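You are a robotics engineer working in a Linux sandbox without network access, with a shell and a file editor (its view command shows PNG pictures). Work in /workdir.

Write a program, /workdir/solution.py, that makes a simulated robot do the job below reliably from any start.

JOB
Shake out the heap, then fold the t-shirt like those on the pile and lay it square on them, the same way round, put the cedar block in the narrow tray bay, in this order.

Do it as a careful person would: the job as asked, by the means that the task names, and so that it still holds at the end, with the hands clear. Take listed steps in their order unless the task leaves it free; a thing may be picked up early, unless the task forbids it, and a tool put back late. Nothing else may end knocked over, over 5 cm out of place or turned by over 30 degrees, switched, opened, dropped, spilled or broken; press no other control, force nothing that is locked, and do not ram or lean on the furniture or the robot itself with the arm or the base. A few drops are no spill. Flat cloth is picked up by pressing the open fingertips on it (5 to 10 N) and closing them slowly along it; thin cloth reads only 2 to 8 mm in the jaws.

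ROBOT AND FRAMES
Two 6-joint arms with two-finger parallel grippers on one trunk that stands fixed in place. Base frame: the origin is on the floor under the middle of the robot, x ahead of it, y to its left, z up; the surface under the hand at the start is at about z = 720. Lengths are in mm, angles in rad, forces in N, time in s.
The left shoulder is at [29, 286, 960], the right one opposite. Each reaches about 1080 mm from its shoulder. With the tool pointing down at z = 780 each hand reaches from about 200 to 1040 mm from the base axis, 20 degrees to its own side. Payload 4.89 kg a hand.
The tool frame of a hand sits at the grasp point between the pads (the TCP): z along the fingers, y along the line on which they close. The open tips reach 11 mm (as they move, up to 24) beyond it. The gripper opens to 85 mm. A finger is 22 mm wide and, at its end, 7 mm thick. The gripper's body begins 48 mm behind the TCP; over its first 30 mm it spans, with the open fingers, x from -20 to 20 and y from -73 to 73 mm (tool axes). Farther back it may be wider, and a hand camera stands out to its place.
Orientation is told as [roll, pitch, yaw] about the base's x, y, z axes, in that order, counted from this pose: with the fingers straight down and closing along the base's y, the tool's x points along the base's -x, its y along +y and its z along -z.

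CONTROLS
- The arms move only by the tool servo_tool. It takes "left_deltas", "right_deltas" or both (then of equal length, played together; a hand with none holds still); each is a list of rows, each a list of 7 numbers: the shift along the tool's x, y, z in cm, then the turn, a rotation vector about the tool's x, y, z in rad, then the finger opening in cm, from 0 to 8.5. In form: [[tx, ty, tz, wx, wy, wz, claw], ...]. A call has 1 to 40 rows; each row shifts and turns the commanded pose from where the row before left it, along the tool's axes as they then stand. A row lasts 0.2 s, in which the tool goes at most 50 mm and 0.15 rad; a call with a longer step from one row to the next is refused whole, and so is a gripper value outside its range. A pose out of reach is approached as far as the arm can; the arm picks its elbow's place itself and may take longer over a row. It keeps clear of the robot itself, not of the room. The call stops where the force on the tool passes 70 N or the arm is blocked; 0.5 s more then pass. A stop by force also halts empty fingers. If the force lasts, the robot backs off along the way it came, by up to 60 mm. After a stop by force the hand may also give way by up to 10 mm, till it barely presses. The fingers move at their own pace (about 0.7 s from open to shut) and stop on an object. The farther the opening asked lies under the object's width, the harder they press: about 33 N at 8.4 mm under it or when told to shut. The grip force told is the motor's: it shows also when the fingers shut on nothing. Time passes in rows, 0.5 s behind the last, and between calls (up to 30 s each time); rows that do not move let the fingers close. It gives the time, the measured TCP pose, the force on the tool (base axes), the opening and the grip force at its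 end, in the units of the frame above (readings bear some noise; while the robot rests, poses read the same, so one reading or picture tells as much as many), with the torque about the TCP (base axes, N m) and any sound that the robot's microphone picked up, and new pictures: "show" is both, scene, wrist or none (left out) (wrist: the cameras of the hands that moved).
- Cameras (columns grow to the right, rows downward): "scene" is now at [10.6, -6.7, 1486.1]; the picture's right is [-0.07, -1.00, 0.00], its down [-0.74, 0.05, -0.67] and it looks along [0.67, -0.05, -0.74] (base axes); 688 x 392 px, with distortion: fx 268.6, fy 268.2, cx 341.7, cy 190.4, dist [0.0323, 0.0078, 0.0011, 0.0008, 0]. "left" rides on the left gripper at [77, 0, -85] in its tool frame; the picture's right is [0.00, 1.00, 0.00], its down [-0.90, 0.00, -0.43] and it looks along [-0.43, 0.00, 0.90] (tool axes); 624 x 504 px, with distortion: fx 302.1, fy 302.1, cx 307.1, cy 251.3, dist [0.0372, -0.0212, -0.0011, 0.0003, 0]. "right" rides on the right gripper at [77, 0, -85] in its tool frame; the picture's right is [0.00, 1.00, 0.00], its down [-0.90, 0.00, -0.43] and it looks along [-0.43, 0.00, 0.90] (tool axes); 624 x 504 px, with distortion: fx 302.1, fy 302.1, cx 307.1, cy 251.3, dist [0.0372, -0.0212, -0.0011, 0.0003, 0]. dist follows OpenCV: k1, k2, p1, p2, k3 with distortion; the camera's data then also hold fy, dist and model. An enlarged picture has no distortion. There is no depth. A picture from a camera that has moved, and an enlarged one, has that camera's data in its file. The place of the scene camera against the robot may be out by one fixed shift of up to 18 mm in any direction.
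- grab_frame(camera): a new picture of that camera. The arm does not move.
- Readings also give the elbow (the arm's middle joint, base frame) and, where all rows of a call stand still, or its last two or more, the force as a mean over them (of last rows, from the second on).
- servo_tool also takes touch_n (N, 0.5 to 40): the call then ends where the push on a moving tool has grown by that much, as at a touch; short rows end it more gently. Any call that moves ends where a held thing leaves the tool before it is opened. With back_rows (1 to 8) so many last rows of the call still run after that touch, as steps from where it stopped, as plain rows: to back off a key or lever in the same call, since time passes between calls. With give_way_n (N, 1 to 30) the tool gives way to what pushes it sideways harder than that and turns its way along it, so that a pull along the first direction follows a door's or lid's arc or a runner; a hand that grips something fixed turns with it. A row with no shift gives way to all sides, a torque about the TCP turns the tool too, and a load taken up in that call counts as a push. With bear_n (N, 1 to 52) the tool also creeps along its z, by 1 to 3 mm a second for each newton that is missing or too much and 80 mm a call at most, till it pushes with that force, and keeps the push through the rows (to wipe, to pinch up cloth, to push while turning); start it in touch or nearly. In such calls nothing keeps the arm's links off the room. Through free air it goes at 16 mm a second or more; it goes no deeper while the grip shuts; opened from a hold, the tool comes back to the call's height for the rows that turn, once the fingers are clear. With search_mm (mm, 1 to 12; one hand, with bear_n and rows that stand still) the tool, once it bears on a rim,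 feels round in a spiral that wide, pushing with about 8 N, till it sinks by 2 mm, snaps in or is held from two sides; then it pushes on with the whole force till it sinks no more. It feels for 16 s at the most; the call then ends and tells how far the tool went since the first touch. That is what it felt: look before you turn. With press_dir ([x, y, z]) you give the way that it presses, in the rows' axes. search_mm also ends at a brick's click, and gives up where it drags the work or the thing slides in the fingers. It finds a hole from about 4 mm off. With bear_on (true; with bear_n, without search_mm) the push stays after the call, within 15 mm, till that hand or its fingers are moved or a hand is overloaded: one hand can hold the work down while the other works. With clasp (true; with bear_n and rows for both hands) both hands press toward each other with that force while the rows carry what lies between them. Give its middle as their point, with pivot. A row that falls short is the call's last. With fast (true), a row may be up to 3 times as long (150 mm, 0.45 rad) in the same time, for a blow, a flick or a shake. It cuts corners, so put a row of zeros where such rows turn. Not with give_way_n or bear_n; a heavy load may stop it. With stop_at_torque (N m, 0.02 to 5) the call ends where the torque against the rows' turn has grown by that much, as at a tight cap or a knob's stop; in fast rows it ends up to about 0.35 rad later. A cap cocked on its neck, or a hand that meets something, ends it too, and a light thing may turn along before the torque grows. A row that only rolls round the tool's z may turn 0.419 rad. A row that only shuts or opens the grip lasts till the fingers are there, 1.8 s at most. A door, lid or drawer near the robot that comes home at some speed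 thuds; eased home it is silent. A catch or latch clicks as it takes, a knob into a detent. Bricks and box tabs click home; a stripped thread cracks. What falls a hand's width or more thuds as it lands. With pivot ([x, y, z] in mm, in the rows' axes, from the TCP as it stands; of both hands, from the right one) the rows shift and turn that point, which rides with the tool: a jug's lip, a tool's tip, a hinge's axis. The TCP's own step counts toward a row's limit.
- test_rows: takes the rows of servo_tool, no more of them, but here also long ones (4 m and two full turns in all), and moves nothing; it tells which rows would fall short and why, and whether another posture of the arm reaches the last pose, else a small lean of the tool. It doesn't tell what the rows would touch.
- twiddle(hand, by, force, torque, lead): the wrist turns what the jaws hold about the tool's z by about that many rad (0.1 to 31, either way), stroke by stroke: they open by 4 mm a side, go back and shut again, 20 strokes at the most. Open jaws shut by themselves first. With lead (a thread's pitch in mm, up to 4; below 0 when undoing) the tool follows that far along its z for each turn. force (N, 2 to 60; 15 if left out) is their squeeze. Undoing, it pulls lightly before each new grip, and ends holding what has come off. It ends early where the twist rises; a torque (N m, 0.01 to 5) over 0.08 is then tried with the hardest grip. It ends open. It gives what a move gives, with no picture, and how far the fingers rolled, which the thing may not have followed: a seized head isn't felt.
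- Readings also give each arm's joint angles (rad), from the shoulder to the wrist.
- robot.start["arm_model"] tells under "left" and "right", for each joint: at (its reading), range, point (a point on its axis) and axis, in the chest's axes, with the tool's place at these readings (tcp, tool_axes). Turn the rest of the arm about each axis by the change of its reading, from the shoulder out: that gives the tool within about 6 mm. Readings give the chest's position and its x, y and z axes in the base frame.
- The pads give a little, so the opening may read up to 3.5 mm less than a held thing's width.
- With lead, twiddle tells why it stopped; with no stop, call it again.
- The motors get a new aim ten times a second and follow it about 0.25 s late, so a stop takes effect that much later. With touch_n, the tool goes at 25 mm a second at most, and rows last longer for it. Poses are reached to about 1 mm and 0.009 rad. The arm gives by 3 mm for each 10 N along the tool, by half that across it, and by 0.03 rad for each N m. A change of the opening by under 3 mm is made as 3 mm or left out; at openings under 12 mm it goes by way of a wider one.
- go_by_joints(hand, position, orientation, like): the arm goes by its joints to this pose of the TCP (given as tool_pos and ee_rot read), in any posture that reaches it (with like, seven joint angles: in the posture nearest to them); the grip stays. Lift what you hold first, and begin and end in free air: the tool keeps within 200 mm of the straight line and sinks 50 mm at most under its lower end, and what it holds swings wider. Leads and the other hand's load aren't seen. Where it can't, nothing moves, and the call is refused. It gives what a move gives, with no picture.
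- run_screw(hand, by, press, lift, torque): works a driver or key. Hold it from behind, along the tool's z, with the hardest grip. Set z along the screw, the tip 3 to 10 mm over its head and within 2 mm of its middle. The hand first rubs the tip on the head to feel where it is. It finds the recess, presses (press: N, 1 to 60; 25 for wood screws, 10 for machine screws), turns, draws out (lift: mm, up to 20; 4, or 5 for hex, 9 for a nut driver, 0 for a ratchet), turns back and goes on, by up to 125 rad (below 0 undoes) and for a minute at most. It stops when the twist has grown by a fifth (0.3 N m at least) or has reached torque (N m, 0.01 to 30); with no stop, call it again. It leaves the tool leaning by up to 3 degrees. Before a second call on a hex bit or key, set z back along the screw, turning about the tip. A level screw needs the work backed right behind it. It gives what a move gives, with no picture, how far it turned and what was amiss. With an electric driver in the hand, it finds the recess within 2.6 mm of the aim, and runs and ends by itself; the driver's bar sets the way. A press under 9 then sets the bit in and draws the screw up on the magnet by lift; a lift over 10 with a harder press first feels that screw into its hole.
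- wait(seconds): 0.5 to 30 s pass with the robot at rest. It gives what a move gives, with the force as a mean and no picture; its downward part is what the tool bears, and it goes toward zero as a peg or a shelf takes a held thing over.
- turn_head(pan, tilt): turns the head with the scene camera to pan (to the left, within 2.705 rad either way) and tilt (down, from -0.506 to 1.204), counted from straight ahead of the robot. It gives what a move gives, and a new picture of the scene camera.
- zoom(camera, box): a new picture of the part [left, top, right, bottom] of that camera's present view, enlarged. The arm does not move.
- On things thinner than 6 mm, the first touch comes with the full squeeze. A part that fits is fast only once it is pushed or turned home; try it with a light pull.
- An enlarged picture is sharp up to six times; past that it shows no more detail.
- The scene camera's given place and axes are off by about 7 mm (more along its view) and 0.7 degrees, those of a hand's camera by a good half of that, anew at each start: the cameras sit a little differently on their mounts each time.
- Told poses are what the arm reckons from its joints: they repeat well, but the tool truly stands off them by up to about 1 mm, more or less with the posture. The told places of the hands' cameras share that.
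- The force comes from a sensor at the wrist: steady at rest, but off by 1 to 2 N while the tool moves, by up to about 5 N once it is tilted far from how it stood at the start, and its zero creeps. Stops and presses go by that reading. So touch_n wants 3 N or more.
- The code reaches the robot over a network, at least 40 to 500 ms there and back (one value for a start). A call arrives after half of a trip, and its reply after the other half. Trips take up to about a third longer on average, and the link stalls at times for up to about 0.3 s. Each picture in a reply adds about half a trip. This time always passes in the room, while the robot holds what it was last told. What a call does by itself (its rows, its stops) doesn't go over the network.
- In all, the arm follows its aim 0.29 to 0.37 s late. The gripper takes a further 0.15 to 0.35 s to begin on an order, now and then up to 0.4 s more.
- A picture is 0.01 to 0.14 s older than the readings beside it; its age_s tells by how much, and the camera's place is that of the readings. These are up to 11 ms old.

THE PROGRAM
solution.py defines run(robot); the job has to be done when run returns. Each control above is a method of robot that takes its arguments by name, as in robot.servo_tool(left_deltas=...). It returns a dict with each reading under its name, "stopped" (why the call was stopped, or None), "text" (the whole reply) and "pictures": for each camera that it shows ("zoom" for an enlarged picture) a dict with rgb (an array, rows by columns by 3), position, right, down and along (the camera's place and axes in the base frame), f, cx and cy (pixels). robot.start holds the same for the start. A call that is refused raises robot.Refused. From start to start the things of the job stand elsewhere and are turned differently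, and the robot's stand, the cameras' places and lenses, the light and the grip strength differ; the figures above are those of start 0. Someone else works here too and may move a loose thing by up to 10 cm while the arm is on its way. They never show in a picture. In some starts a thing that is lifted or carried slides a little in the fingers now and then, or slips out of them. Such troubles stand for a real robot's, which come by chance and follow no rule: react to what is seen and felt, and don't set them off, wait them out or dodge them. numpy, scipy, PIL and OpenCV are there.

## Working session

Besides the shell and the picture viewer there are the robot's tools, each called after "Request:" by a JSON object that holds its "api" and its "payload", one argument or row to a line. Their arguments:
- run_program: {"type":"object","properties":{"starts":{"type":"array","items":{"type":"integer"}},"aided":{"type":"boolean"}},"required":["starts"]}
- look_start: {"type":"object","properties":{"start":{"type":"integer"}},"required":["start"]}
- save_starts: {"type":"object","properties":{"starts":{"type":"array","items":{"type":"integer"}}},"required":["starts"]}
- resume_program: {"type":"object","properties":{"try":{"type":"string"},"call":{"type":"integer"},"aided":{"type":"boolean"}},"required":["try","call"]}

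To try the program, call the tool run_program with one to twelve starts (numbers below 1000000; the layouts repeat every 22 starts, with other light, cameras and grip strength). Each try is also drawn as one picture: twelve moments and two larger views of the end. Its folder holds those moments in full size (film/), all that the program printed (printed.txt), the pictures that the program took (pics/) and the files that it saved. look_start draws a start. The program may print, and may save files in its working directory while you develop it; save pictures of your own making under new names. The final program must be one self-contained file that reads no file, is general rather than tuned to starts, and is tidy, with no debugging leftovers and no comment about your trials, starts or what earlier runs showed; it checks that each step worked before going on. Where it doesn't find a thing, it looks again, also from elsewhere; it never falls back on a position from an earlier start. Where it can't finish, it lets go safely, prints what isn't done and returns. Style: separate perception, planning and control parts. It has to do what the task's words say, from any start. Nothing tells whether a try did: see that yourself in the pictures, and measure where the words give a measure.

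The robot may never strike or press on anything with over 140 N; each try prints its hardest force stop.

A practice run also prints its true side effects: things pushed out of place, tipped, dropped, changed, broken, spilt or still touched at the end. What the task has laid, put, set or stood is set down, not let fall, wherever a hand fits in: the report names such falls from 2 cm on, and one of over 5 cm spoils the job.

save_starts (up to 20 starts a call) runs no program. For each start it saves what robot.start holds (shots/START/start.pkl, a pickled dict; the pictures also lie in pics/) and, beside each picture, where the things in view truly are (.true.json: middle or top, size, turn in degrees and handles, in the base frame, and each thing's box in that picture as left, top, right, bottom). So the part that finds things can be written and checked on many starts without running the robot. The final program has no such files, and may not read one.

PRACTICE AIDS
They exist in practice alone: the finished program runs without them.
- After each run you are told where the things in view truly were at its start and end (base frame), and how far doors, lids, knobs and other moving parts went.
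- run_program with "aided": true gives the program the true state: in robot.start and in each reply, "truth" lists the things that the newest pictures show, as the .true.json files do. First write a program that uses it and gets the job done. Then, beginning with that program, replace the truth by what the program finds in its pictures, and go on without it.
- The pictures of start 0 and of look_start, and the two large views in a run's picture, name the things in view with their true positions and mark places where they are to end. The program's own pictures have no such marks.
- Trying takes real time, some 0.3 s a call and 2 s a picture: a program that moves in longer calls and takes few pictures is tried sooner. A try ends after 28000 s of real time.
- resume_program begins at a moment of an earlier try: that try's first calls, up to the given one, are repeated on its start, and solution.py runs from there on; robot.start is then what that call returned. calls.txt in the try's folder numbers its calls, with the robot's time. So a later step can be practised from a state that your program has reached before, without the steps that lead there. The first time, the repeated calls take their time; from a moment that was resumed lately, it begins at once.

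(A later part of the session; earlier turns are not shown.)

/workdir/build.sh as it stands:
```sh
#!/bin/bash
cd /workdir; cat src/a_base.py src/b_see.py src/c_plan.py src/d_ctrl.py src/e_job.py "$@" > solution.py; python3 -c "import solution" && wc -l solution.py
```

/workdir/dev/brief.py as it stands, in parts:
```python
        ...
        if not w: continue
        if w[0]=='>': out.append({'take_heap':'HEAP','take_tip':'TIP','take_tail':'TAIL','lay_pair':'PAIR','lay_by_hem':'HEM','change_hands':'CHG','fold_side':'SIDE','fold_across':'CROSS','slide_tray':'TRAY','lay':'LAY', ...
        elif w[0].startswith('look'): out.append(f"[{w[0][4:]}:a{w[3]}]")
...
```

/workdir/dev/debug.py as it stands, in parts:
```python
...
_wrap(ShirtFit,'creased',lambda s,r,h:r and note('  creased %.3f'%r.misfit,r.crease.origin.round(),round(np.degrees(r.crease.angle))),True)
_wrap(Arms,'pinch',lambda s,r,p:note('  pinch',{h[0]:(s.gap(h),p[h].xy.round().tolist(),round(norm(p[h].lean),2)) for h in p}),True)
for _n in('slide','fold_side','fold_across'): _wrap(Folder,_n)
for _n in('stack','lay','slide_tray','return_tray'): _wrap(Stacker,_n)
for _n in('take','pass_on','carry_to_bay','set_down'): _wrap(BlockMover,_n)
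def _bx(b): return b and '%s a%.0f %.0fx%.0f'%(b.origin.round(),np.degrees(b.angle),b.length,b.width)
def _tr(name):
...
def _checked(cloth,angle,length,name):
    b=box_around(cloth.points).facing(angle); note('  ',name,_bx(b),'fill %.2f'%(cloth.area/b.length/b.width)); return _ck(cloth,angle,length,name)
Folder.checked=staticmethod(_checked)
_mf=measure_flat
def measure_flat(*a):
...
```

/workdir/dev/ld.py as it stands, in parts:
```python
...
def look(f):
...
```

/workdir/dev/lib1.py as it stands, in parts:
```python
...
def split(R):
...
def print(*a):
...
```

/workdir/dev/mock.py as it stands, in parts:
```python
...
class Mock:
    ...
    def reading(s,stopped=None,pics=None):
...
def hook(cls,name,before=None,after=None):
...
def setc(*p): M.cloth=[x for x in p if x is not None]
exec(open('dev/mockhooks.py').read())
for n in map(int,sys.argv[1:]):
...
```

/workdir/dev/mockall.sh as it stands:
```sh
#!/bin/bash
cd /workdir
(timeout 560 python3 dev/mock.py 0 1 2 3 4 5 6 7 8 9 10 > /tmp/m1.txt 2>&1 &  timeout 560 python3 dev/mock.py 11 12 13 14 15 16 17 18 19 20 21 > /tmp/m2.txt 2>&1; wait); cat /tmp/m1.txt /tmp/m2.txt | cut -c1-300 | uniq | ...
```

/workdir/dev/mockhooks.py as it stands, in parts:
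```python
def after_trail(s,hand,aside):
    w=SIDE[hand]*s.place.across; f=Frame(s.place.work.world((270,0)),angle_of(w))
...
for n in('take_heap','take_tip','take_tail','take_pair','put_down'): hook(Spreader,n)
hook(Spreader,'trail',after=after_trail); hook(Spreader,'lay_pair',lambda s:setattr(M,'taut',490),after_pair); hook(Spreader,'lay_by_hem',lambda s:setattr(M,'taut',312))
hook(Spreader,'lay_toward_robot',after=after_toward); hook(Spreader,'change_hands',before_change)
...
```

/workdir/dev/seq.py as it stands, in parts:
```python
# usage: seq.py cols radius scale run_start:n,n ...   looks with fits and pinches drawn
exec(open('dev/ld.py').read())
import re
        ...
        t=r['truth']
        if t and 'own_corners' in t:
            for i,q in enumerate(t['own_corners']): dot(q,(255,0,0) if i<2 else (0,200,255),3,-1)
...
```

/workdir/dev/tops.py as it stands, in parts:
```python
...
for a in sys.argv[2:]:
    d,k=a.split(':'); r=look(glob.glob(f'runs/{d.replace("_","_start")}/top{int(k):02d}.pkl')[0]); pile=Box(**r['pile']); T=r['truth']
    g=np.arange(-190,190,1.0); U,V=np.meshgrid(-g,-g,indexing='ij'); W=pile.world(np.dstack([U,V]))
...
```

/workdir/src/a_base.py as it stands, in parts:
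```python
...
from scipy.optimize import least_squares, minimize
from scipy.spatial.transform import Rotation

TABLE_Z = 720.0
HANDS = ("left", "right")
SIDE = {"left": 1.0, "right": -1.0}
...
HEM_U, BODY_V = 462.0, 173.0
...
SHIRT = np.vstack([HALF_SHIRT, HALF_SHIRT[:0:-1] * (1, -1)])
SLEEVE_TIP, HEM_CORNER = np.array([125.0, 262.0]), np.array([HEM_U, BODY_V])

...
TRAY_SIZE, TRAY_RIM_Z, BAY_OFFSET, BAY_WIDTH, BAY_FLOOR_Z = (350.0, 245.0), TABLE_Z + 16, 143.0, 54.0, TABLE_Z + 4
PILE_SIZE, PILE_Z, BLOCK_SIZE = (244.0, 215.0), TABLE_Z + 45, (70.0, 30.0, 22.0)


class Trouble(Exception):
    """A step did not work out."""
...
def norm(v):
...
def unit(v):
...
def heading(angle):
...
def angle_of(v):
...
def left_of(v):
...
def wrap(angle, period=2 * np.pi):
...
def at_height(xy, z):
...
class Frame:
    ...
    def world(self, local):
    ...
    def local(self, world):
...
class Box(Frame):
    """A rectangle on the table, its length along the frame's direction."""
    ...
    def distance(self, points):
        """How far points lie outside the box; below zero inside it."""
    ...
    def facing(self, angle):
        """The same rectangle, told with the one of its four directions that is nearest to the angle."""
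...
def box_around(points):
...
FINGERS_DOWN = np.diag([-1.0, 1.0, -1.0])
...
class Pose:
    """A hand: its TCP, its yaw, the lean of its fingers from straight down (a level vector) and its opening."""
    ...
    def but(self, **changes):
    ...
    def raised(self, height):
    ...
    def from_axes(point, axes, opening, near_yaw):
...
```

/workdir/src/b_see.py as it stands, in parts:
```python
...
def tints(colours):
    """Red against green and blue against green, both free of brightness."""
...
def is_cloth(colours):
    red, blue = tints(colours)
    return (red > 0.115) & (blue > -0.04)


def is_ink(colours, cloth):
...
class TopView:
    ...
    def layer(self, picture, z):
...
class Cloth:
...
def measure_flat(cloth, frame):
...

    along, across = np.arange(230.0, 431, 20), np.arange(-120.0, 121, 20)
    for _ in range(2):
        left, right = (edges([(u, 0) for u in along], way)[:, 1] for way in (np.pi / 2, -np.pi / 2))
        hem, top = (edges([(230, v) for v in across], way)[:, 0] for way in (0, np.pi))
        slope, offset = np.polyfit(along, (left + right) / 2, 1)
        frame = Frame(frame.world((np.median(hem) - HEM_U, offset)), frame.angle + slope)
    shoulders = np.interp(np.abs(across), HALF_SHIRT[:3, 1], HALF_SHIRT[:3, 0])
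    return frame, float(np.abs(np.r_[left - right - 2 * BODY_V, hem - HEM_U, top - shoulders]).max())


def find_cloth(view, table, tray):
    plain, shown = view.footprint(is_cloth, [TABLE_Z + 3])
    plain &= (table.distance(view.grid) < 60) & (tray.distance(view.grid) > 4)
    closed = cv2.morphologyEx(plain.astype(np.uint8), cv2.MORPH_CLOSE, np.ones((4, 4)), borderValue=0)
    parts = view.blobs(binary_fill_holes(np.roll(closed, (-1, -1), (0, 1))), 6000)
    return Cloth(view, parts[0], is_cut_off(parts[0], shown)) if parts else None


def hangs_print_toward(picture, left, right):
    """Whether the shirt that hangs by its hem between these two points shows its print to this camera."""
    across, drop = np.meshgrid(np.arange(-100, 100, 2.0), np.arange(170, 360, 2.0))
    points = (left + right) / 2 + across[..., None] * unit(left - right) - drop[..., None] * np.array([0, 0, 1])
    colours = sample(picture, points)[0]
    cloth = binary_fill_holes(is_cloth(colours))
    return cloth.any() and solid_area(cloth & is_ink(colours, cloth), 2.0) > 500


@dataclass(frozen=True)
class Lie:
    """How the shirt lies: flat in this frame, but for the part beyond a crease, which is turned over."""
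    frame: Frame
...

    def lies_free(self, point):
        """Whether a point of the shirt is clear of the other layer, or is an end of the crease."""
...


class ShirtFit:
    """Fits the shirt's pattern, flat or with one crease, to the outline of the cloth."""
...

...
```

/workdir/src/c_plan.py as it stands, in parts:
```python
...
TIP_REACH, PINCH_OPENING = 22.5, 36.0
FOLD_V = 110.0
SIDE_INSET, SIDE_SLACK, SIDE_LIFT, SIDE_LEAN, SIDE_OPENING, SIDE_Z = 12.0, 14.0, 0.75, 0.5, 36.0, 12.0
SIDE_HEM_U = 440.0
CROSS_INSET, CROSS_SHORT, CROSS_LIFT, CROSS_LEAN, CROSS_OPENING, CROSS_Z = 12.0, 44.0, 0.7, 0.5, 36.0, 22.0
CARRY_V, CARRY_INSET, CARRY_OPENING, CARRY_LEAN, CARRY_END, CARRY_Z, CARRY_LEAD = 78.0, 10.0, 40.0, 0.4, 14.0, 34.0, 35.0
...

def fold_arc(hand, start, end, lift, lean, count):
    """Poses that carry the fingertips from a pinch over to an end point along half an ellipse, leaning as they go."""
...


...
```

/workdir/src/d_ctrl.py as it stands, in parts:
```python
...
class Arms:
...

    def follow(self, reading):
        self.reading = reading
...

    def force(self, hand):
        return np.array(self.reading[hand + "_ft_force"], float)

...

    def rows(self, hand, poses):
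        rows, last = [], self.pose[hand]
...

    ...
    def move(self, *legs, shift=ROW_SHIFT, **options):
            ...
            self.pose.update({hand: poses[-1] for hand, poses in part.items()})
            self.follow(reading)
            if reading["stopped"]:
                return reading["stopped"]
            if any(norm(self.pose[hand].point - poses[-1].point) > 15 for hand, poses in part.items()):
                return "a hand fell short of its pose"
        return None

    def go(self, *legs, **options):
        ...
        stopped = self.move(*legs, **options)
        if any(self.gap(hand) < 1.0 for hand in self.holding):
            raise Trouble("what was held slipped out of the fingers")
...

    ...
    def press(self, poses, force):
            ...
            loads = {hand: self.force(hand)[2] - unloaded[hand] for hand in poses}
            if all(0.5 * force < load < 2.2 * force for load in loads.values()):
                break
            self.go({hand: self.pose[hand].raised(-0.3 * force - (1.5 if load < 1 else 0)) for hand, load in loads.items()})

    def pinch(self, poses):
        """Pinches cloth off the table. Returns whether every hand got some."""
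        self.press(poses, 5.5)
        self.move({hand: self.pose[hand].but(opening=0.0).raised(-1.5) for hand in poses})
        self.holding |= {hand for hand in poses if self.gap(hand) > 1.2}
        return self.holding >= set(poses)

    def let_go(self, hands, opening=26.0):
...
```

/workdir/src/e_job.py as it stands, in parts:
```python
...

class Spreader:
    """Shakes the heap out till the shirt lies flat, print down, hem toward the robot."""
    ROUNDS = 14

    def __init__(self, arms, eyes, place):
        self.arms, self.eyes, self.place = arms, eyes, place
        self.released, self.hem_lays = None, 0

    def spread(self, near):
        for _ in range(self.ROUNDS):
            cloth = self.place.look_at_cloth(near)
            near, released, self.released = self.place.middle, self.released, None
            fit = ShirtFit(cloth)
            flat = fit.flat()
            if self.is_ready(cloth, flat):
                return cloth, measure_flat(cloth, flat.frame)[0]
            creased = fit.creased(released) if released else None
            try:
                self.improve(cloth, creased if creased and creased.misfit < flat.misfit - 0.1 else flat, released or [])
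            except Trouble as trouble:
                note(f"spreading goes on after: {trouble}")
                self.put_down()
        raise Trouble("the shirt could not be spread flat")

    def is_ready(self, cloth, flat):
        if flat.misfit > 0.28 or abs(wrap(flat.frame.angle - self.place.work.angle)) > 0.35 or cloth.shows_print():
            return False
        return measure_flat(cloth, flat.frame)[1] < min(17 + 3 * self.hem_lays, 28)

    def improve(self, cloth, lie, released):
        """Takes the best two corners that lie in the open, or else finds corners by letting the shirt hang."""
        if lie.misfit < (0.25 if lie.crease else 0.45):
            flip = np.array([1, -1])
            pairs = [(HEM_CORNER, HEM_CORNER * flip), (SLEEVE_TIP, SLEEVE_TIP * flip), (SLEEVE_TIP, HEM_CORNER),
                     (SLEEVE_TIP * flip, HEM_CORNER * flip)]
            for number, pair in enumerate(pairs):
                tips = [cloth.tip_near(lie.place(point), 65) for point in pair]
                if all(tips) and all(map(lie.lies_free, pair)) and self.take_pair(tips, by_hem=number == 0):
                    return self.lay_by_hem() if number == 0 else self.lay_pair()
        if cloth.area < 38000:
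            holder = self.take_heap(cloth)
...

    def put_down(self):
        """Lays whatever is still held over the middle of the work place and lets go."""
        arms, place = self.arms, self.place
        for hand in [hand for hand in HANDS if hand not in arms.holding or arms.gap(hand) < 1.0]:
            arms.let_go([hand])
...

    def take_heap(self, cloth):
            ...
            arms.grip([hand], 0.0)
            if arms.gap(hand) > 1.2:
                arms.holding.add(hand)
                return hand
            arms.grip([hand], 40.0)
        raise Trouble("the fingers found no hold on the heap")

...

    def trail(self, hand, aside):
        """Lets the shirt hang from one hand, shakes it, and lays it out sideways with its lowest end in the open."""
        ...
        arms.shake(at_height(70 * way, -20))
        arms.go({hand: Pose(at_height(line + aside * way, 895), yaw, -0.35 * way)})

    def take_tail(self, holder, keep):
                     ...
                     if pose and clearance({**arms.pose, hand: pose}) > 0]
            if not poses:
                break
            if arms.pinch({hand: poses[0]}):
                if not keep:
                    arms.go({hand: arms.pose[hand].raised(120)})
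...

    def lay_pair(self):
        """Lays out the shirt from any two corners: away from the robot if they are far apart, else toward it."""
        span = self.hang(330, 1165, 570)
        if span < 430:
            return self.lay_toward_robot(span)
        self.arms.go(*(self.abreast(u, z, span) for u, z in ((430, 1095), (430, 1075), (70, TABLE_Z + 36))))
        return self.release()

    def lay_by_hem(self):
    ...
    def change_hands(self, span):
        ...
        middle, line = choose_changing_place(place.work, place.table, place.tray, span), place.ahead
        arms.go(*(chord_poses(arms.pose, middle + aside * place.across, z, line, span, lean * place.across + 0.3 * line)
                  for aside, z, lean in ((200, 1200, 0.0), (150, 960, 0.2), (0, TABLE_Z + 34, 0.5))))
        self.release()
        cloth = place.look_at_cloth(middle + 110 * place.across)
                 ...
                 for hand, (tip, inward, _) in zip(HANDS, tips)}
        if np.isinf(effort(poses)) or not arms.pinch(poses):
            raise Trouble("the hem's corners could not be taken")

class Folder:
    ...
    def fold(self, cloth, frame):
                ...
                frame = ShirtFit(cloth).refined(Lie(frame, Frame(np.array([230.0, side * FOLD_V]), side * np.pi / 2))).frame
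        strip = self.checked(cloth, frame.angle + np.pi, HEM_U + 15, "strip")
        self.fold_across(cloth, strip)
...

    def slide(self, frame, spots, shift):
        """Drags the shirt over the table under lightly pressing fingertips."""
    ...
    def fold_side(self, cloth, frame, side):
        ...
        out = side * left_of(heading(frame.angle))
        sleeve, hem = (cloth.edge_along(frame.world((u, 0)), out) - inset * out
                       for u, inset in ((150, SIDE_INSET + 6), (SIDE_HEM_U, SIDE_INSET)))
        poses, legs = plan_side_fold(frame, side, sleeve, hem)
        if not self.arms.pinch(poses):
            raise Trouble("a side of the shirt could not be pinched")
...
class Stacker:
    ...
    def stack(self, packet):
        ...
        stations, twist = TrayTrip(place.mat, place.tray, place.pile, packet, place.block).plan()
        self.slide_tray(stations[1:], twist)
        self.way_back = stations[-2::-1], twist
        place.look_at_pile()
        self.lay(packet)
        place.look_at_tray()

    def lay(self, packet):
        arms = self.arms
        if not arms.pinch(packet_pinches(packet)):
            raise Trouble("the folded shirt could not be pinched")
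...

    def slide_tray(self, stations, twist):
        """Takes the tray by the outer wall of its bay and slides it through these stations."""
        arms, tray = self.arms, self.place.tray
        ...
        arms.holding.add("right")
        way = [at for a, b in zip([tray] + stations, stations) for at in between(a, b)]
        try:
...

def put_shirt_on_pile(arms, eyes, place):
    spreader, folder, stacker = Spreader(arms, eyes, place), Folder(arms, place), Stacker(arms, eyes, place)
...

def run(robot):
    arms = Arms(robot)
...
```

View /workdir/v/l.png

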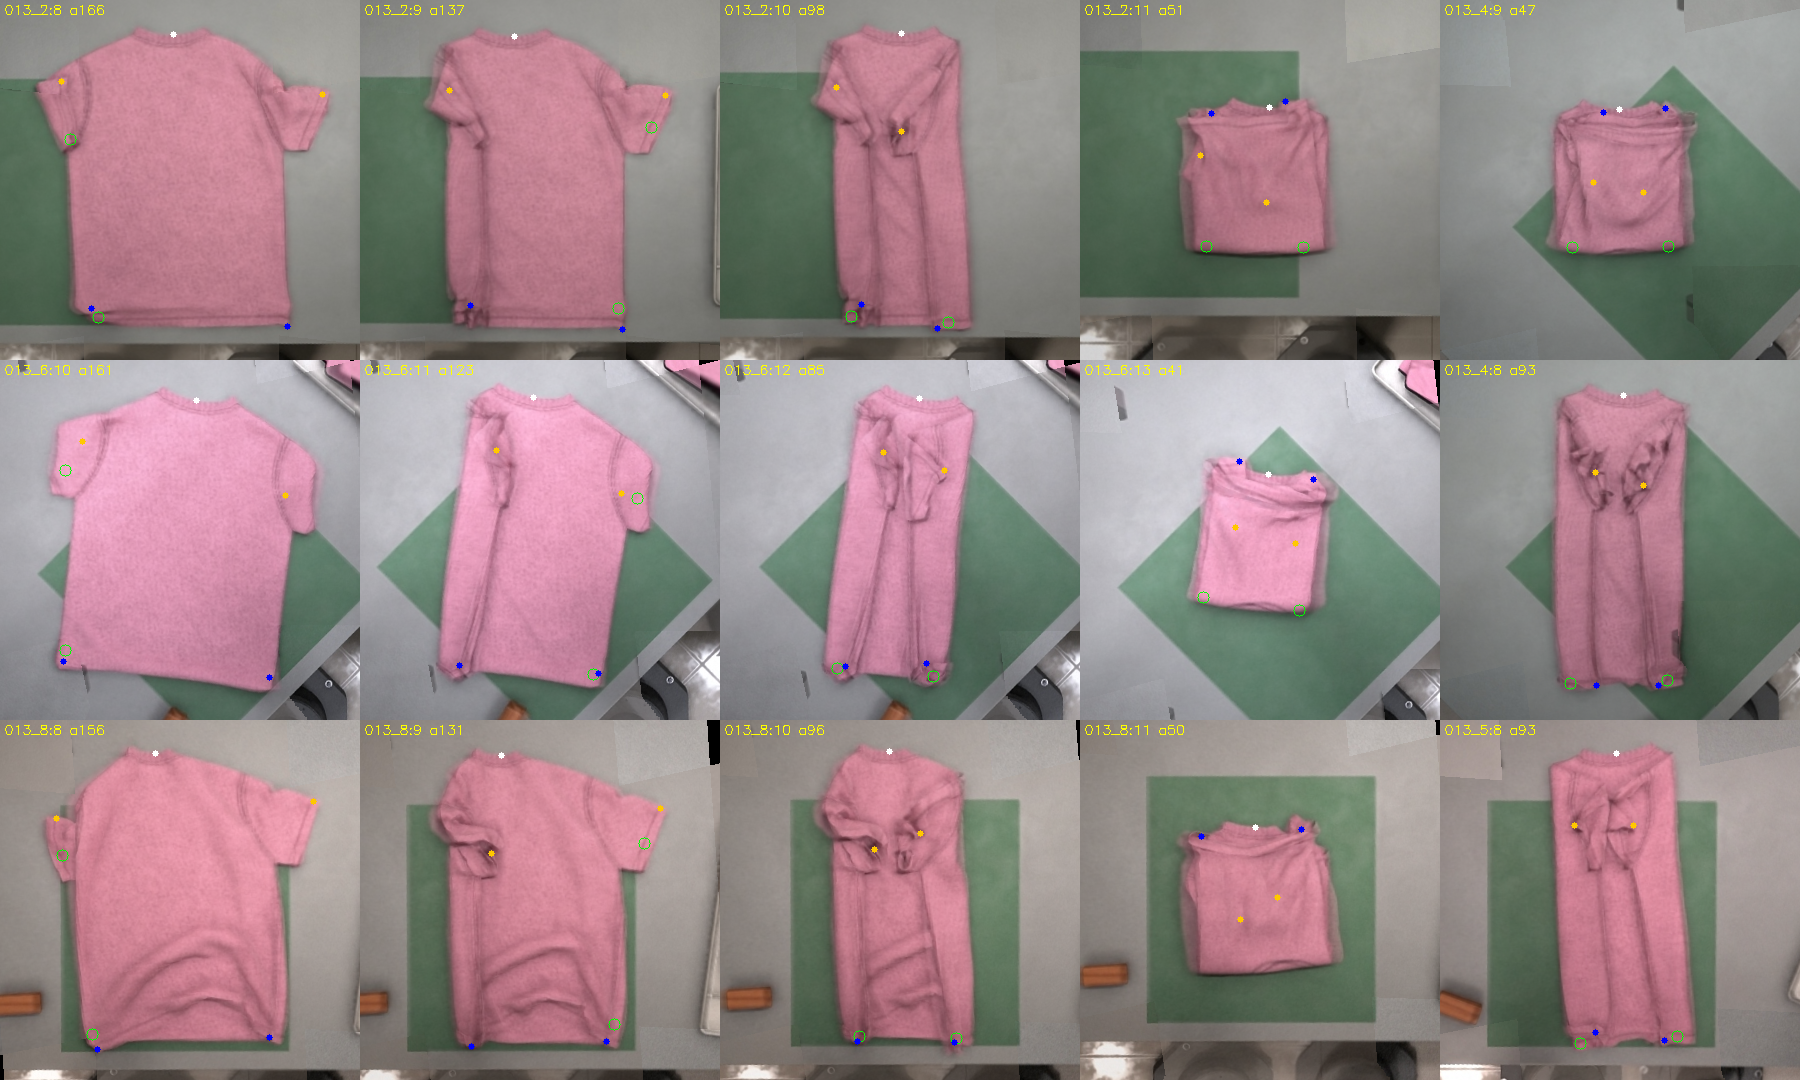

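```bash
cd /workdir; python3 - <<'E'
def edit(p,*pairs):
    s=open(p).read()
    for a,b in pairs:
        assert s.count(a)==1,(p,s.count(a),a[:70])
        s=s.replace(a,b)
    open(p,'w').write(s)
def between(p,a,b,new):
    s=open(p).read(); i=s.index(a); j=s.index(b,i); open(p,'w').write(s[:i]+new+s[j:])
edit('src/b_see.py',
('''    red, blue = tints(colours)
    return (red > 0.115) & (blue > -0.04)
''','''    """Pink, which pales where the picture is overexposed."""
    red, blue = tints(colours)
    return ((red > 0.115) & (blue > -0.04)) | ((colours[..., 0] > 242) & (red > 0.035) & (blue > 0.02) & (red + blue > 0.08))
'''),
('''def find_cloth(view, table, tray):''','''def measure_folded(cloth, angle):
    """The rectangle of folded cloth without what sticks out of it, directed near the angle."""
    box = box_around(cloth.points).facing(angle)
    for _ in range(2):
        along, across = np.linspace(-0.4, 0.4, 17) * box.length, np.linspace(-0.35, 0.35, 9) * box.width
        left, right, front, back = (box.local([cloth.edge_along(box.world(at), heading(box.angle + way)) for at in stations])
                                    for stations, way in ((np.outer(along, (1, 0)), np.pi / 2), (np.outer(along, (1, 0)), -np.pi / 2),
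                                                          (np.outer(across, (0, 1)), 0), (np.outer(across, (0, 1)), np.pi)))
        slope, offset, *_ = theilslopes((left + right)[:, 1] / 2, along)
        ends = np.percentile(front[:, 0], 80), np.median(back[:, 0])
        box = Box(box.world((np.mean(ends), offset)), box.angle + slope, ends[0] - ends[1], float(np.median((left - right)[:, 1])))
    return box


def worst_bulge(cloth, box):
    """The point of the outline that sticks out most over the long sides of a box, and by how much."""
    over = np.abs(box.local(cloth.outline)[:, 1]) - box.width / 2
    return cloth.outline[np.argmax(over)], float(over.max())


def measure_stack(view, pile):
    """For the top shirt of the pile: how far cloth hangs over the pile's edges, and how far its print is from where it belongs."""
    frame = Box(pile.origin, pile.angle, *PILE_SIZE)
    colours = view.layer(view.pictures[0], PILE_Z + 14)[0]
    parts = view.blobs(binary_fill_holes(is_cloth(colours) & (frame.distance(view.grid) < 90)), 25000)
    if not parts:
        return np.inf, np.full(2, np.inf)
    solid = cv2.morphologyEx(parts[0].astype(np.uint8), cv2.MORPH_OPEN, np.ones((5, 5))) > 0
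    overhang = float((np.abs(frame.local(view.grid[solid])) - np.divide(PILE_SIZE, 2)).max())
    ink = is_ink(view.layer(view.pictures[0], PILE_Z + 26)[0], solid) & (frame.distance(view.grid) < -15)
    marks = view.blobs(cv2.morphologyEx(ink.astype(np.uint8), cv2.MORPH_OPEN, np.ones((9, 9))), 500)
    return overhang, frame.local(view.grid[marks[0]].mean(axis=0)) - PRINT_PLACE if marks else np.full(2, np.inf)


def find_cloth(view, table, tray):'''))
edit('src/a_base.py',("from scipy.spatial.transform import Rotation\n","from scipy.spatial.transform import Rotation\nfrom scipy.stats import theilslopes\n"),
("(70.0, 30.0, 22.0)\n","(70.0, 30.0, 22.0)\nPRINT_PLACE = np.array([-68.0, 5.0])\n"))
between('src/d_ctrl.py','    def follow(self, reading):','    def force(self','''    def follow(self, reading, stopped=True):
        """Takes over the measured poses; a hand that bears on something is sprung back, and keeps its aim instead."""
        self.reading = reading
        for hand, pose in self.pose.items():
            axes = Rotation.from_euler("xyz", reading[hand + "_ee_rot"]).as_matrix() @ FINGERS_DOWN
            point = np.array(reading[hand + "_tool_pos"], float)
            if stopped or self.force(hand)[2] < 3 or point[2] - pose.point[2] < 0.8:
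                self.pose[hand] = Pose.from_axes(point, axes, pose.opening, bearing(hand, point))

''')
edit('src/d_ctrl.py',
('''            self.follow(reading)
            if reading["stopped"]:
                return reading["stopped"]
            if any(norm(self.pose[hand].point - poses[-1].point) > 15 for hand, poses in part.items()):
                return "a hand fell short of its pose"
''','''            short = any(norm(reading[hand + "_tool_pos"] - self.pose[hand].point) > 18 for hand in part)
            stopped = reading["stopped"] or (short and "a hand fell short of its pose")
            self.follow(reading, stopped)
            if stopped:
                return stopped
'''),
("if any(self.gap(hand) < 1.0 for hand in self.holding):","if any(self.is_empty(hand) for hand in self.holding):"),
('''    def rows(self, hand, poses):''','''    def is_empty(self, hand):
        return self.gap(hand) < 0.5

    def rows(self, hand, poses):'''),
('''            if all(0.5 * force < load < 2.2 * force for load in loads.values()):
                break
            self.go({hand: self.pose[hand].raised(-0.3 * force - (1.5 if load < 1 else 0)) for hand, load in loads.items()})
''','''            if all(0.55 * force < load < 1.9 * force for load in loads.values()):
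                break
            self.go({hand: self.pose[hand].raised(0.4 * (load - force) - (1.0 if load < 1 else 0)) for hand, load in loads.items()})
'''),
('''    def pinch(self, poses):
        """Pinches cloth off the table. Returns whether every hand got some."""
        self.press(poses, 5.5)
        self.move({hand: self.pose[hand].but(opening=0.0).raised(-1.5) for hand in poses})
        self.holding |= {hand for hand in poses if self.gap(hand) > 1.2}
        return self.holding >= set(poses)
''','''    def pinch(self, poses, least=0.9, deeper=None):
        """Pinches at least that thickness of cloth, trying deeper in where a hand gets less. Returns whether all hands did."""
        for _ in range(1 if deeper is None else 3):
            self.press(poses, 7.0)
            self.grip(poses, 0.0)
            self.holding |= {hand for hand in poses if self.gap(hand) >= least}
            missed = {hand: pose for hand, pose in poses.items() if hand not in self.holding}
            if not missed:
                return True
            self.move({hand: self.pose[hand].but(opening=pose.opening) for hand, pose in missed.items()})
            poses = {hand: pose.but(point=pose.point + at_height(deeper, 0)) for hand, pose in missed.items() if deeper is not None}
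        return False
'''))
edit('src/c_plan.py',("= 12.0, 44.0, 0.7, 0.5, 36.0, 22.0","= 14.0, 50.0, 0.7, 0.5, 38.0, 18.0"),("= 12.0, 14.0, 0.75, 0.5, 36.0, 12.0","= 12.0, 14.0, 0.75, 0.5, 36.0, 8.0"),
('''def fold_arc(''','''def plan_hand_change(now, middle, line, span):
    """Legs that turn the hanging shirt and set its held edge down along this line, the arms clear of each other."""
    across, plans = left_of(line), []
    for aside, share in ((200, 1.0), (160, 1.0), (160, 0.7), (110, 0.7), (60, 0.6)):
        turned = heading(angle_of(across) - share * np.pi / 2)
        legs = [chord_poses(now, middle + aside * part * across, z, way, span, lean * across + 0.3 * line)
                for part, z, way, lean in ((1, 1200, turned, 0.0), (0.75, 960, line, 0.2), (0, TABLE_Z + 34, line, 0.5))]
        plans.append((min(way_clearance(now, legs), 18), legs))
    return max(plans, key=lambda plan: plan[0])[1]


def fold_arc('''))
J='src/e_job.py'
between(J,'class Spreader:','    def put_down(self):','''class Spreader:
    """Shakes the heap out till the shirt lies flat, print down, hem toward the robot.

    Hung from any point, its lowest end is a corner; laid out from two corners, it shows its sleeves; laid out from
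    the sleeves, it shows its hem; and laid out from the hem, it lies flat.
    """
    ROUNDS = 16

    def __init__(self, arms, eyes, place):
        self.arms, self.eyes, self.place = arms, eyes, place
        self.released, self.laid_by, self.hem_lays = None, None, 0

    def spread(self, near):
        self.released, self.laid_by, self.hem_lays = None, None, 0
        for _ in range(self.ROUNDS):
            cloth = self.place.look_at_cloth(near)
            fit = ShirtFit(cloth)
            flat = fit.flat()
            if self.is_ready(cloth, flat):
                return cloth, measure_flat(cloth, flat.frame)[0]
            creased = fit.creased(self.released) if self.released and self.laid_by != "hem" else None
            near, released, last = self.place.middle, self.released or [], self.laid_by
            self.released = self.laid_by = None
            try:
                self.improve(cloth, creased if creased and creased.misfit < flat.misfit - 0.1 else flat, released, last)
            except Trouble as trouble:
                note(f"spreading goes on after: {trouble}")
                self.put_down()
        raise Trouble("the shirt could not be spread flat")

    def is_ready(self, cloth, flat):
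        if flat.misfit > 0.3 or abs(wrap(flat.frame.angle - self.place.work.angle)) > 0.35 or cloth.shows_print():
            return False
        return measure_flat(cloth, flat.frame)[1] < min(18 + 4 * self.hem_lays, 34)

    def improve(self, cloth, lie, released, last):
        """Takes the sleeves or the hem's corners if they lie in the open, or else finds corners by letting the shirt hang."""
        if lie.misfit < (0.25 if lie.crease else 0.7 if last == "hem" else 0.45):
            hem_first = last == "sleeves" or (not lie.crease and cloth.shows_print())
            for part in ("hem", "sleeves") if hem_first else ("sleeves", "hem"):
                tips = [lie.open_corner(cloth, CORNERS[part] * (1, side), released) for side in (1, -1)]
                if all(tips) and self.take_pair(tips, by_hem=part == "hem"):
                    self.lay_by_hem() if part == "hem" else self.lay_away()
                    self.laid_by = part
                    return
        if cloth.area < 38000:
            holder = self.take_heap(cloth)
            self.trail(holder, 270, 850)
            holder = self.take_tail(holder, keep=False)
        else:
            holder = self.take_tip(cloth, released)
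        self.trail(holder, 340, 895)
        self.take_tail(holder, keep=True)
        self.lay_away()

''')
edit('src/a_base.py',("SLEEVE_TIP, HEM_CORNER = np.array([125.0, 262.0]), np.array([HEM_U, BODY_V])",'CORNERS = {"sleeves": np.array([125.0, 262.0]), "hem": np.array([HEM_U, BODY_V])}'))
between('src/b_see.py','    def lies_free(self, point):','class ShirtFit','''    def open_corner(self, cloth, point, released):
        """The tip of the cloth that is this corner of the shirt, unless the other layer hides it."""
        place, beyond = self.place(point), float(self.beyond(point))
        if not self.crease:
            return cloth.tip_near(place, 100)
        ends = [xy for xy in released if norm(xy - place) < 115]
        if ends and abs(beyond) < 85:
            return cloth.tip_near(ends[0], 65)
        other = self.layers()[int(beyond < 0)]
        hidden = other is not None and cv2.pointPolygonTest(other.astype(np.float32), tuple(place), True) > -22
        return None if hidden else cloth.tip_near(place, 65)


''')
edit(J,("if hand not in arms.holding or arms.gap(hand) < 1.0]","if hand not in arms.holding or arms.is_empty(hand)]"),
("            if arms.gap(hand) > 1.2:\n                arms.holding.add(hand)","            if not arms.is_empty(hand):\n                arms.holding.add(hand)"),
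("def trail(self, hand, aside):","def trail(self, hand, aside, z):"),("at_height(line + aside * way, 895)","at_height(line + aside * way, z)"),
('''            if not poses:
                break
            if arms.pinch({hand: poses[0]}):''','''            if not poses:
                now = arms.pose[holder]
                arms.go({holder: now.but(point=at_height(now.xy + 50 * way, max(now.point[2] - 50, 810)), lean=-0.6 * way)})
            elif arms.pinch({hand: poses[0]}):'''),
('''                return hand
            arms.let_go([hand])
''','''                return hand
'''),
('''    def lay_pair(self):
        """Lays out the shirt from any two corners: away from the robot if they are far apart, else toward it."""
        span = self.hang(330, 1165, 570)
        if span < 430:
            return self.lay_toward_robot(span)
        self.arms.go(*(self.abreast(u, z, span) for u, z in ((430, 1095), (430, 1075), (70, TABLE_Z + 36))))
        return self.release()
''','''    def lay_away(self):
        """Lays the shirt out from two corners, which end on the far side."""
        span = self.hang(330, 1165, 570)
        self.arms.go(*(self.abreast(u, z, span) for u, z in ((430, 1095), (430, 1075), (70, TABLE_Z + 36))))
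        self.release()
'''),
('''        arms.go(*(chord_poses(arms.pose, middle + aside * place.across, z, line, span, lean * place.across + 0.3 * line)
                  for aside, z, lean in ((200, 1200, 0.0), (150, 960, 0.2), (0, TABLE_Z + 34, 0.5))))
''','''        arms.go(*plan_hand_change(dict(arms.pose), middle, line, span))
'''))
between(J,'''        strip = self.checked(cloth, frame.angle + np.pi''','    def slide(self, frame','''        for _ in range(2):
            strip = measure_folded(cloth, frame.angle + np.pi)
            if worst_bulge(cloth, strip)[1] > 13:
                self.tuck_in(cloth, strip)
                cloth = self.place.look_at_cloth(strip.origin)
        strip = self.checked(cloth, frame.angle + np.pi, HEM_U + 8, "strip")
        self.fold_across(cloth, strip)
        return self.checked(self.place.look_at_cloth(strip.origin), strip.angle, PILE_SIZE[0], "packet")

    @staticmethod
    def checked(cloth, angle, length, name):
        box = measure_folded(cloth, angle)
        if (abs(box.length - length) > 28 or abs(box.width - PILE_SIZE[1]) > 28 or box.distance(cloth.outline).max() > 28
                or cloth.area < 0.85 * box.length * box.width):
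            raise Trouble(f"the {name} is out of shape")
        return box

    def tuck_in(self, cloth, strip):
        """Turns what sticks out at a side over onto the strip."""
        spot, over = worst_bulge(cloth, strip)
        out = np.sign(strip.local(spot)[1]) * left_of(heading(strip.angle))
        hand = min(HANDS, key=lambda h: distance_from(h, spot))
        pose = pinch_pose(hand, spot - 6 * out, out, None, 26.0)
        if pose and self.arms.pinch({hand: pose}):
            end = at_height(spot - (over + 40) * out, TABLE_Z + 16)
            self.arms.go(*({hand: at} for at in fold_arc(hand, pose, end, 30.0, 0.3 * out, 6)))
            self.arms.let_go([hand])

''')
edit(J,('''        sleeve, hem = (cloth.edge_along(frame.world((u, 0)), out) - inset * out
                       for u, inset in ((150, SIDE_INSET + 6), (SIDE_HEM_U, SIDE_INSET)))
        poses, legs = plan_side_fold(frame, side, sleeve, hem)
        if not self.arms.pinch(poses):''','''        edges = [cloth.edge_along(frame.world((u, 0)), out) for u in range(80, 171, 5)]
        tip = max(edges, key=lambda xy: xy @ out - 0.25 * abs(frame.local(xy)[0] - 140))
        sleeve = tip + (SIDE_INSET + 6) * unit(cloth.points[np.linalg.norm(cloth.points - tip, axis=1) < 40].mean(axis=0) - tip)
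        hem = cloth.edge_along(frame.world((SIDE_HEM_U, 0)), out) - SIDE_INSET * out
        poses, legs = plan_side_fold(frame, side, sleeve, hem)
        if not self.arms.pinch(poses, deeper=-6 * out):'''),
('''        if np.isinf(effort(poses)) or not arms.pinch(poses):
            raise Trouble("the hem could not be pinched")''','''        if np.isinf(effort(poses)) or not arms.pinch(poses, 2.0, 7 * up):
            raise Trouble("the hem could not be pinched")'''),
('''        self.slide_tray(stations[1:], twist)
        self.way_back = stations[-2::-1], twist
        place.look_at_pile()
        self.lay(packet)
        place.look_at_tray()
''','''        self.way_back = stations[:1], twist
        self.slide_tray(stations, twist)
        self.way_back = stations[::-1], twist
        place.look_at_pile()
        self.lay(packet)
        overhang, print_off = measure_stack(place.look_at_tray(), place.pile)
        return overhang < 25 and np.abs(print_off).max() < 30
'''),
("if not arms.pinch(packet_pinches(packet)):","if not arms.pinch(packet_pinches(packet), 3.0, 7 * heading(packet.angle)):"),
('''        """Takes the tray by the outer wall of its bay and slides it through these stations."""''','''        """Takes the tray, which stands near the first station, by the outer wall of its bay and slides it to the last."""'''),
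('''        way = [at for a, b in zip([tray] + stations, stations) for at in between(a, b)]''','''        stations = [tray] + (stations[1:] or stations)
        way = [at for a, b in zip(stations, stations[1:]) for at in between(a, b)]'''),
('''    def slide_tray(self, stations, twist):''','''    def take_off(self):
        """Lifts the shirt off the pile again."""
        arms, pile = self.arms, self.place.pile
        pose = pinch_pose("right", pile.origin, left_of(heading(bearing("right", pile.origin))))
        arms.travel({"left": PARKED["left"]})
        if pose is None or not arms.pinch({"right": pose.raised(PILE_Z - TABLE_Z + 6)}, deeper=np.zeros(2)):
            raise Trouble("the shirt lies badly on the pile and could not be taken off")
        arms.go({"right": arms.pose["right"].but(point=at_height(pile.origin, 1230))})

    def slide_tray(self, stations, twist):'''))
between(J,'def put_shirt_on_pile','def run(robot)','''def put_shirt_on_pile(arms, eyes, place, attempts=3):
    spreader, folder, stacker = Spreader(arms, eyes, place), Folder(arms, place), Stacker(arms, eyes, place)
    for attempt in range(attempts):
        try:
            if stacker.stack(folder.fold(*spreader.spread(place.middle if attempt else place.heap))):
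                stacker.return_tray()
                return
            if attempt < attempts - 1:
                stacker.take_off()
        except Trouble as trouble:
            note(f"this attempt at the shirt ends: {trouble}")
        spreader.put_down()
        stacker.return_tray()
    raise Trouble("the shirt does not lie neatly folded on the pile")


''')
edit('dev/mockhooks.py',("def after_trail(s,hand,aside):","def after_trail(s,hand,aside,z):"),("hook(Spreader,'lay_pair',","hook(Spreader,'lay_away',"))
edit('dev/debug.py',("'lay_pair'","'lay_away'"),("for _n in('slide','fold_side','fold_across')","for _n in('slide','fold_side','fold_across','tuck_in')"),("for _n in('stack','lay',","for _n in('stack','take_off','lay',"),
("lambda s,r,p:note('  pinch'","lambda s,r,p,*a,**k:note('  pinch'"),
("b=box_around(cloth.points).facing(angle); note('  ',name,_bx(b),'fill %.2f'%(cloth.area/b.length/b.width))","b=measure_folded(cloth,angle); note('  ',name,_bx(b),'fill%.2f'%(cloth.area/b.length/b.width),'out%.0f'%b.distance(cloth.outline).max())"),
("_mf=measure_flat","""_ms=measure_stack
def measure_stack(*a):
    r=_ms(*a); note('STACK over %.0f print %s top %s'%(r[0],r[1].round(),(_tr('pink t-shirt') or {}).get('top_z'))); return r
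_mf=measure_flat"""))
edit('dev/brief.py',("'lay_pair':'PAIR'","'lay_away':'AWAY','tuck_in':'TUCK','take_off':'OFF'"))
E
cat > /tmp/t.py <<'E'
exec(open('dev/ld.py').read())
for a in '013_0:4 013_0:7 013_13:4 013_13:8 013_13:13 013_20:4 013_20:9 013_6:4 013_6:7 013_1:4 013_2:4 013_3:6 013_3:8 013_3:11 013_16:5 013_18:8'.split():
    d,k=a.split(':'); r=look(f'runs/{d.replace("_","_start")}/look{int(k):02d}.pkl'); c=find_cloth(r['view'],r['table'],r['tray']); lie=ShirtFit(c).creased(r['released'])
    own=np.array(r['truth']['own_corners'])[:,:2]; o=[]
    for part in CORNERS:
        for sd in (1,-1):
            t=lie.open_corner(c,CORNERS[part]*(1,sd),r['released']); o.append(part[0]+(' %.0f'%np.linalg.norm((own[:2] if part=='hem' else own[2:])-t[0],axis=1).min() if t else ' -'))
    print(a,round(c.area/1000),'%.2f'%lie.misfit,o)
for a in '013_2:10 013_2:11 013_4:8 013_4:9 013_5:8 013_6:12 013_6:13 013_8:10 013_8:11'.split():
    d,k=a.split(':'); r=look(f'runs/{d.replace("_","_start")}/look{int(k):02d}.pkl'); c=find_cloth(r['view'],r['table'],r['tray']); b=measure_folded(c,0.)
    print(a,b.origin.round(),round(np.degrees(b.angle)),round(b.length),round(b.width),'fill %.2f'%(c.area/b.length/b.width),'bulge %.0f out %.0f'%(worst_bulge(c,b)[1],b.distance(c.outline).max()))
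for a in '013_2:1 013_2:2 013_6:1 013_6:2'.split():
    d,k=a.split(':'); r=look(f'runs/{d.replace("_","_start")}/top{int(k):02d}.pkl'); print(a,measure_stack(TopView(r['pics'],r['centre'],340,1.0),Box(**r['pile'])))
E
python3 /tmp/t.py
```

```text
013_0:4 107 0.07 ['s -', 's 9', 'h -', 'h 29']
013_0:7 107 0.11 ['s 8', 's 8', 'h -', 'h -']
013_13:4 112 0.05 ['s 10', 's 11', 'h 6', 'h -']
013_13:8 115 0.07 ['s 3', 's 9', 'h -', 'h 42']
013_13:13 114 0.05 ['s 11', 's 5', 'h -', 'h 7']
013_20:4 97 0.15 ['s 4', 's 7', 'h 60', 'h 48']
013_20:9 113 0.06 ['s 7', 's 7', 'h 7', 'h -']
013_6:4 116 0.08 ['s 6', 's 12', 'h 7', 'h -']
013_6:7 119 0.07 ['s 11', 's 12', 'h -', 'h 11']
013_1:4 92 0.18 ['s -', 's 8', 'h 5', 'h 6']
013_2:4 116 0.06 ['s 6', 's 8', 'h -', 'h 9']
013_3:6 103 0.11 ['s 8', 's -', 'h 71', 'h 82']
013_3:8 71 0.55 ['s -', 's -', 'h -', 'h -']
013_3:11 100 0.13 ['s 11', 's 23', 'h 22', 'h -']
013_16:5 128 0.07 ['s 6', 's 12', 'h 5', 'h 26']
013_18:8 139 0.10 ['s 5', 's 46', 'h 5', 'h 34']
013_2:10 [814.  39.] 3 474 206 fill 1.00 bulge 18 out 18
013_2:11 [779.  27.] 0 243 213 fill 0.98 bulge 15 out 15
013_4:8 [721. 112.] -1 474 201 fill 0.98 bulge 3 out 7
013_4:9 [753. 123.] 0 234 202 fill 0.99 bulge 3 out 5
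013_5:8 [677.  70.] 4 477 197 fill 0.99 bulge 5 out 5
013_6:12 [725. 136.] -7 455 185 fill 1.02 bulge 7 out 17
013_6:13 [754. 133.] -7 228 186 fill 0.97 bulge 2 out 5
013_8:10 [782. 109.] 4 467 214 fill 0.97 bulge 6 out 24
013_8:11 [739. 102.] 5 238 212 fill 0.98 bulge 10 out 10
013_2:1 (21.407623884477715, array([ 3.48669491, 26.1201168 ]))
013_2:2 (19.095846704643677, array([-2.09534817, 19.82007751]))
013_6:1 (4.613145205887818, array([7.76579687, 8.11631131]))
013_6:2 (5.305482964770135, array([ 5.10968182, 11.15161053]))
```

```bash
cd /workdir; sed -i 's/^FOLD_V = 110.0/FOLD_V = 116.0/' src/c_plan.py; sed -i 's/PRINT_PLACE = np.array(\[-68.0, 5.0\])/PRINT_PLACE = np.array([-61.0, 13.0])/' src/a_base.py; sed -i 's/if norm(xy - place) < 115\]/if norm(xy - place) < 130]/' src/b_see.py
cat > dev/var1.py <<'E'

def _variant(robot):
    Spreader.ROUNDS=7
    put_shirt_on_pile.__defaults__=(1,)
_st=Stacker.stack
def _stack(self,packet):
    r=_st(self,packet); arms,pile=self.arms,self.place.pile
    for u in(-100,):
        poses={h:pinch_pose(h,pile.world((u,-78*SIDE[h])),heading(pile.angle),pile.angle+np.pi-SIDE[h]*np.pi/2,20.0) for h in HANDS}
        if np.isfinite(effort(poses)):
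            arms.press({h:p.raised(52) for h,p in poses.items()},6.0); note('PAT',[round(arms.reading[h+'_tool_pos'][2]) for h in HANDS])
    measure_stack(self.place.look_at_tray(),self.place.pile)
    return True
Stacker.stack=_stack
E
dev/mockall.sh | grep -v '^   packet' | cut -c1-200; ./build.sh dev/debug.py dev/var1.py
```

```text
0 t=288 cpu=16 last ['find'] 36 {} blk [-143.   -0.] tray [-0. -0.]
1 t=302 cpu=14 last ['find'] 36 {'lay_away:r tray': 6.34, 'slide_tray:overhang': 128.95} blk [-143.   -1.] tray [-0. -0.]
2 t=310 cpu=14 last ['find'] 39 {'slide_tray:overhang': 87.1} blk [-143.    0.] tray [-0. -0.]
3 t=317 cpu=15 last ['find'] 41 {'slide_tray:overhang': 75.63} blk [-141.    0.] tray [-0.  1.]
4 t=292 cpu=15 last ['find'] 36 {'slide_tray:overhang': 97.73} blk [-143.   -0.] tray [ 1. -1.]
5 t=292 cpu=15 last ['find'] 36 {'slide_tray:overhang': 44.16} blk [-143.   -0.] tray [-1.  0.]
6 t=289 cpu=13 last ['find'] 36 {'slide_tray:overhang': 108.12} blk [-143.   -0.] tray [ 1. -1.]
7 t=302 cpu=16 last ['find'] 36 {'slide_tray:overhang': 47.85} blk [-144.    0.] tray [-1. -0.]
8 t=304 cpu=14 last ['find'] 39 {'slide_tray:overhang': 59.68} blk [-142.   -0.] tray [-0.  0.]
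9 t=312 cpu=14 last ['find'] 39 {'slide_tray:overhang': 57.15} blk [-143.    0.] tray [-0. -0.]
10 t=313 cpu=14 last ['find'] 39 {'slide_tray:overhang': 60.22} blk [-142.    0.] tray [-0. -0.]
11 t=292 cpu=16 last ['find'] 36 {'slide_tray:overhang': 113.15} blk [-145.   -2.] tray [ 1. -1.]
12 t=305 cpu=16 last ['find'] 39 {} blk [-143.   -0.] tray [-0. -1.]
13 t=290 cpu=15 last ['find'] 36 {'slide_tray:overhang': 105.57} blk [-143.    0.] tray [ 0. -1.]
14 t=305 cpu=14 last ['find'] 39 {'slide_tray:overhang': 83.59} blk [-143.   -0.] tray [-0. -0.]
15 t=291 cpu=15 last ['find'] 36 {'slide_tray:overhang': 115.12} blk [-142.   40.] tray [-0.  1.]
16 t=307 cpu=16 last ['find'] 39 {'slide_tray:overhang': 64.42} blk [-143.    0.] tray [-0. -0.]
17 t=291 cpu=14 last ['find'] 36 {'slide_tray:overhang': 43.72} blk [-143.    0.] tray [-0. -0.]
18 t=319 cpu=15 last ['find'] 41 {'slide_tray:overhang': 72.19} blk [-142.    0.] tray [-0.  0.]
19 t=304 cpu=13 last ['find'] 39 {'slide_tray:overhang': 74.31, 'lay:r wall': 2.38} blk [-143.    0.] tray [0. 0.]
20 t=298 cpu=14 last ['find'] 36 {'slide_tray:overhang': 48.57} blk [-144.   -0.] tray [-0. -0.]
spreading goes on after: the arms are in each other's way
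this attempt at the shirt ends: the shirt could not be spread flat
spreading goes on after: the arms are in each other's way
this attempt at the shirt ends: the shirt could not be spread flat
spreading goes on after: the arms are in each other's way
this attempt at the shirt ends: the shirt could not be spread flat
not done: the shirt does not lie neatly folded on the pile
21 t=1626 cpu=40 last ['return_tr'] 235 {'trail:l reach': 888.08} blk [-250.  782.] tray [0. 0.]
1888 solution.py
```

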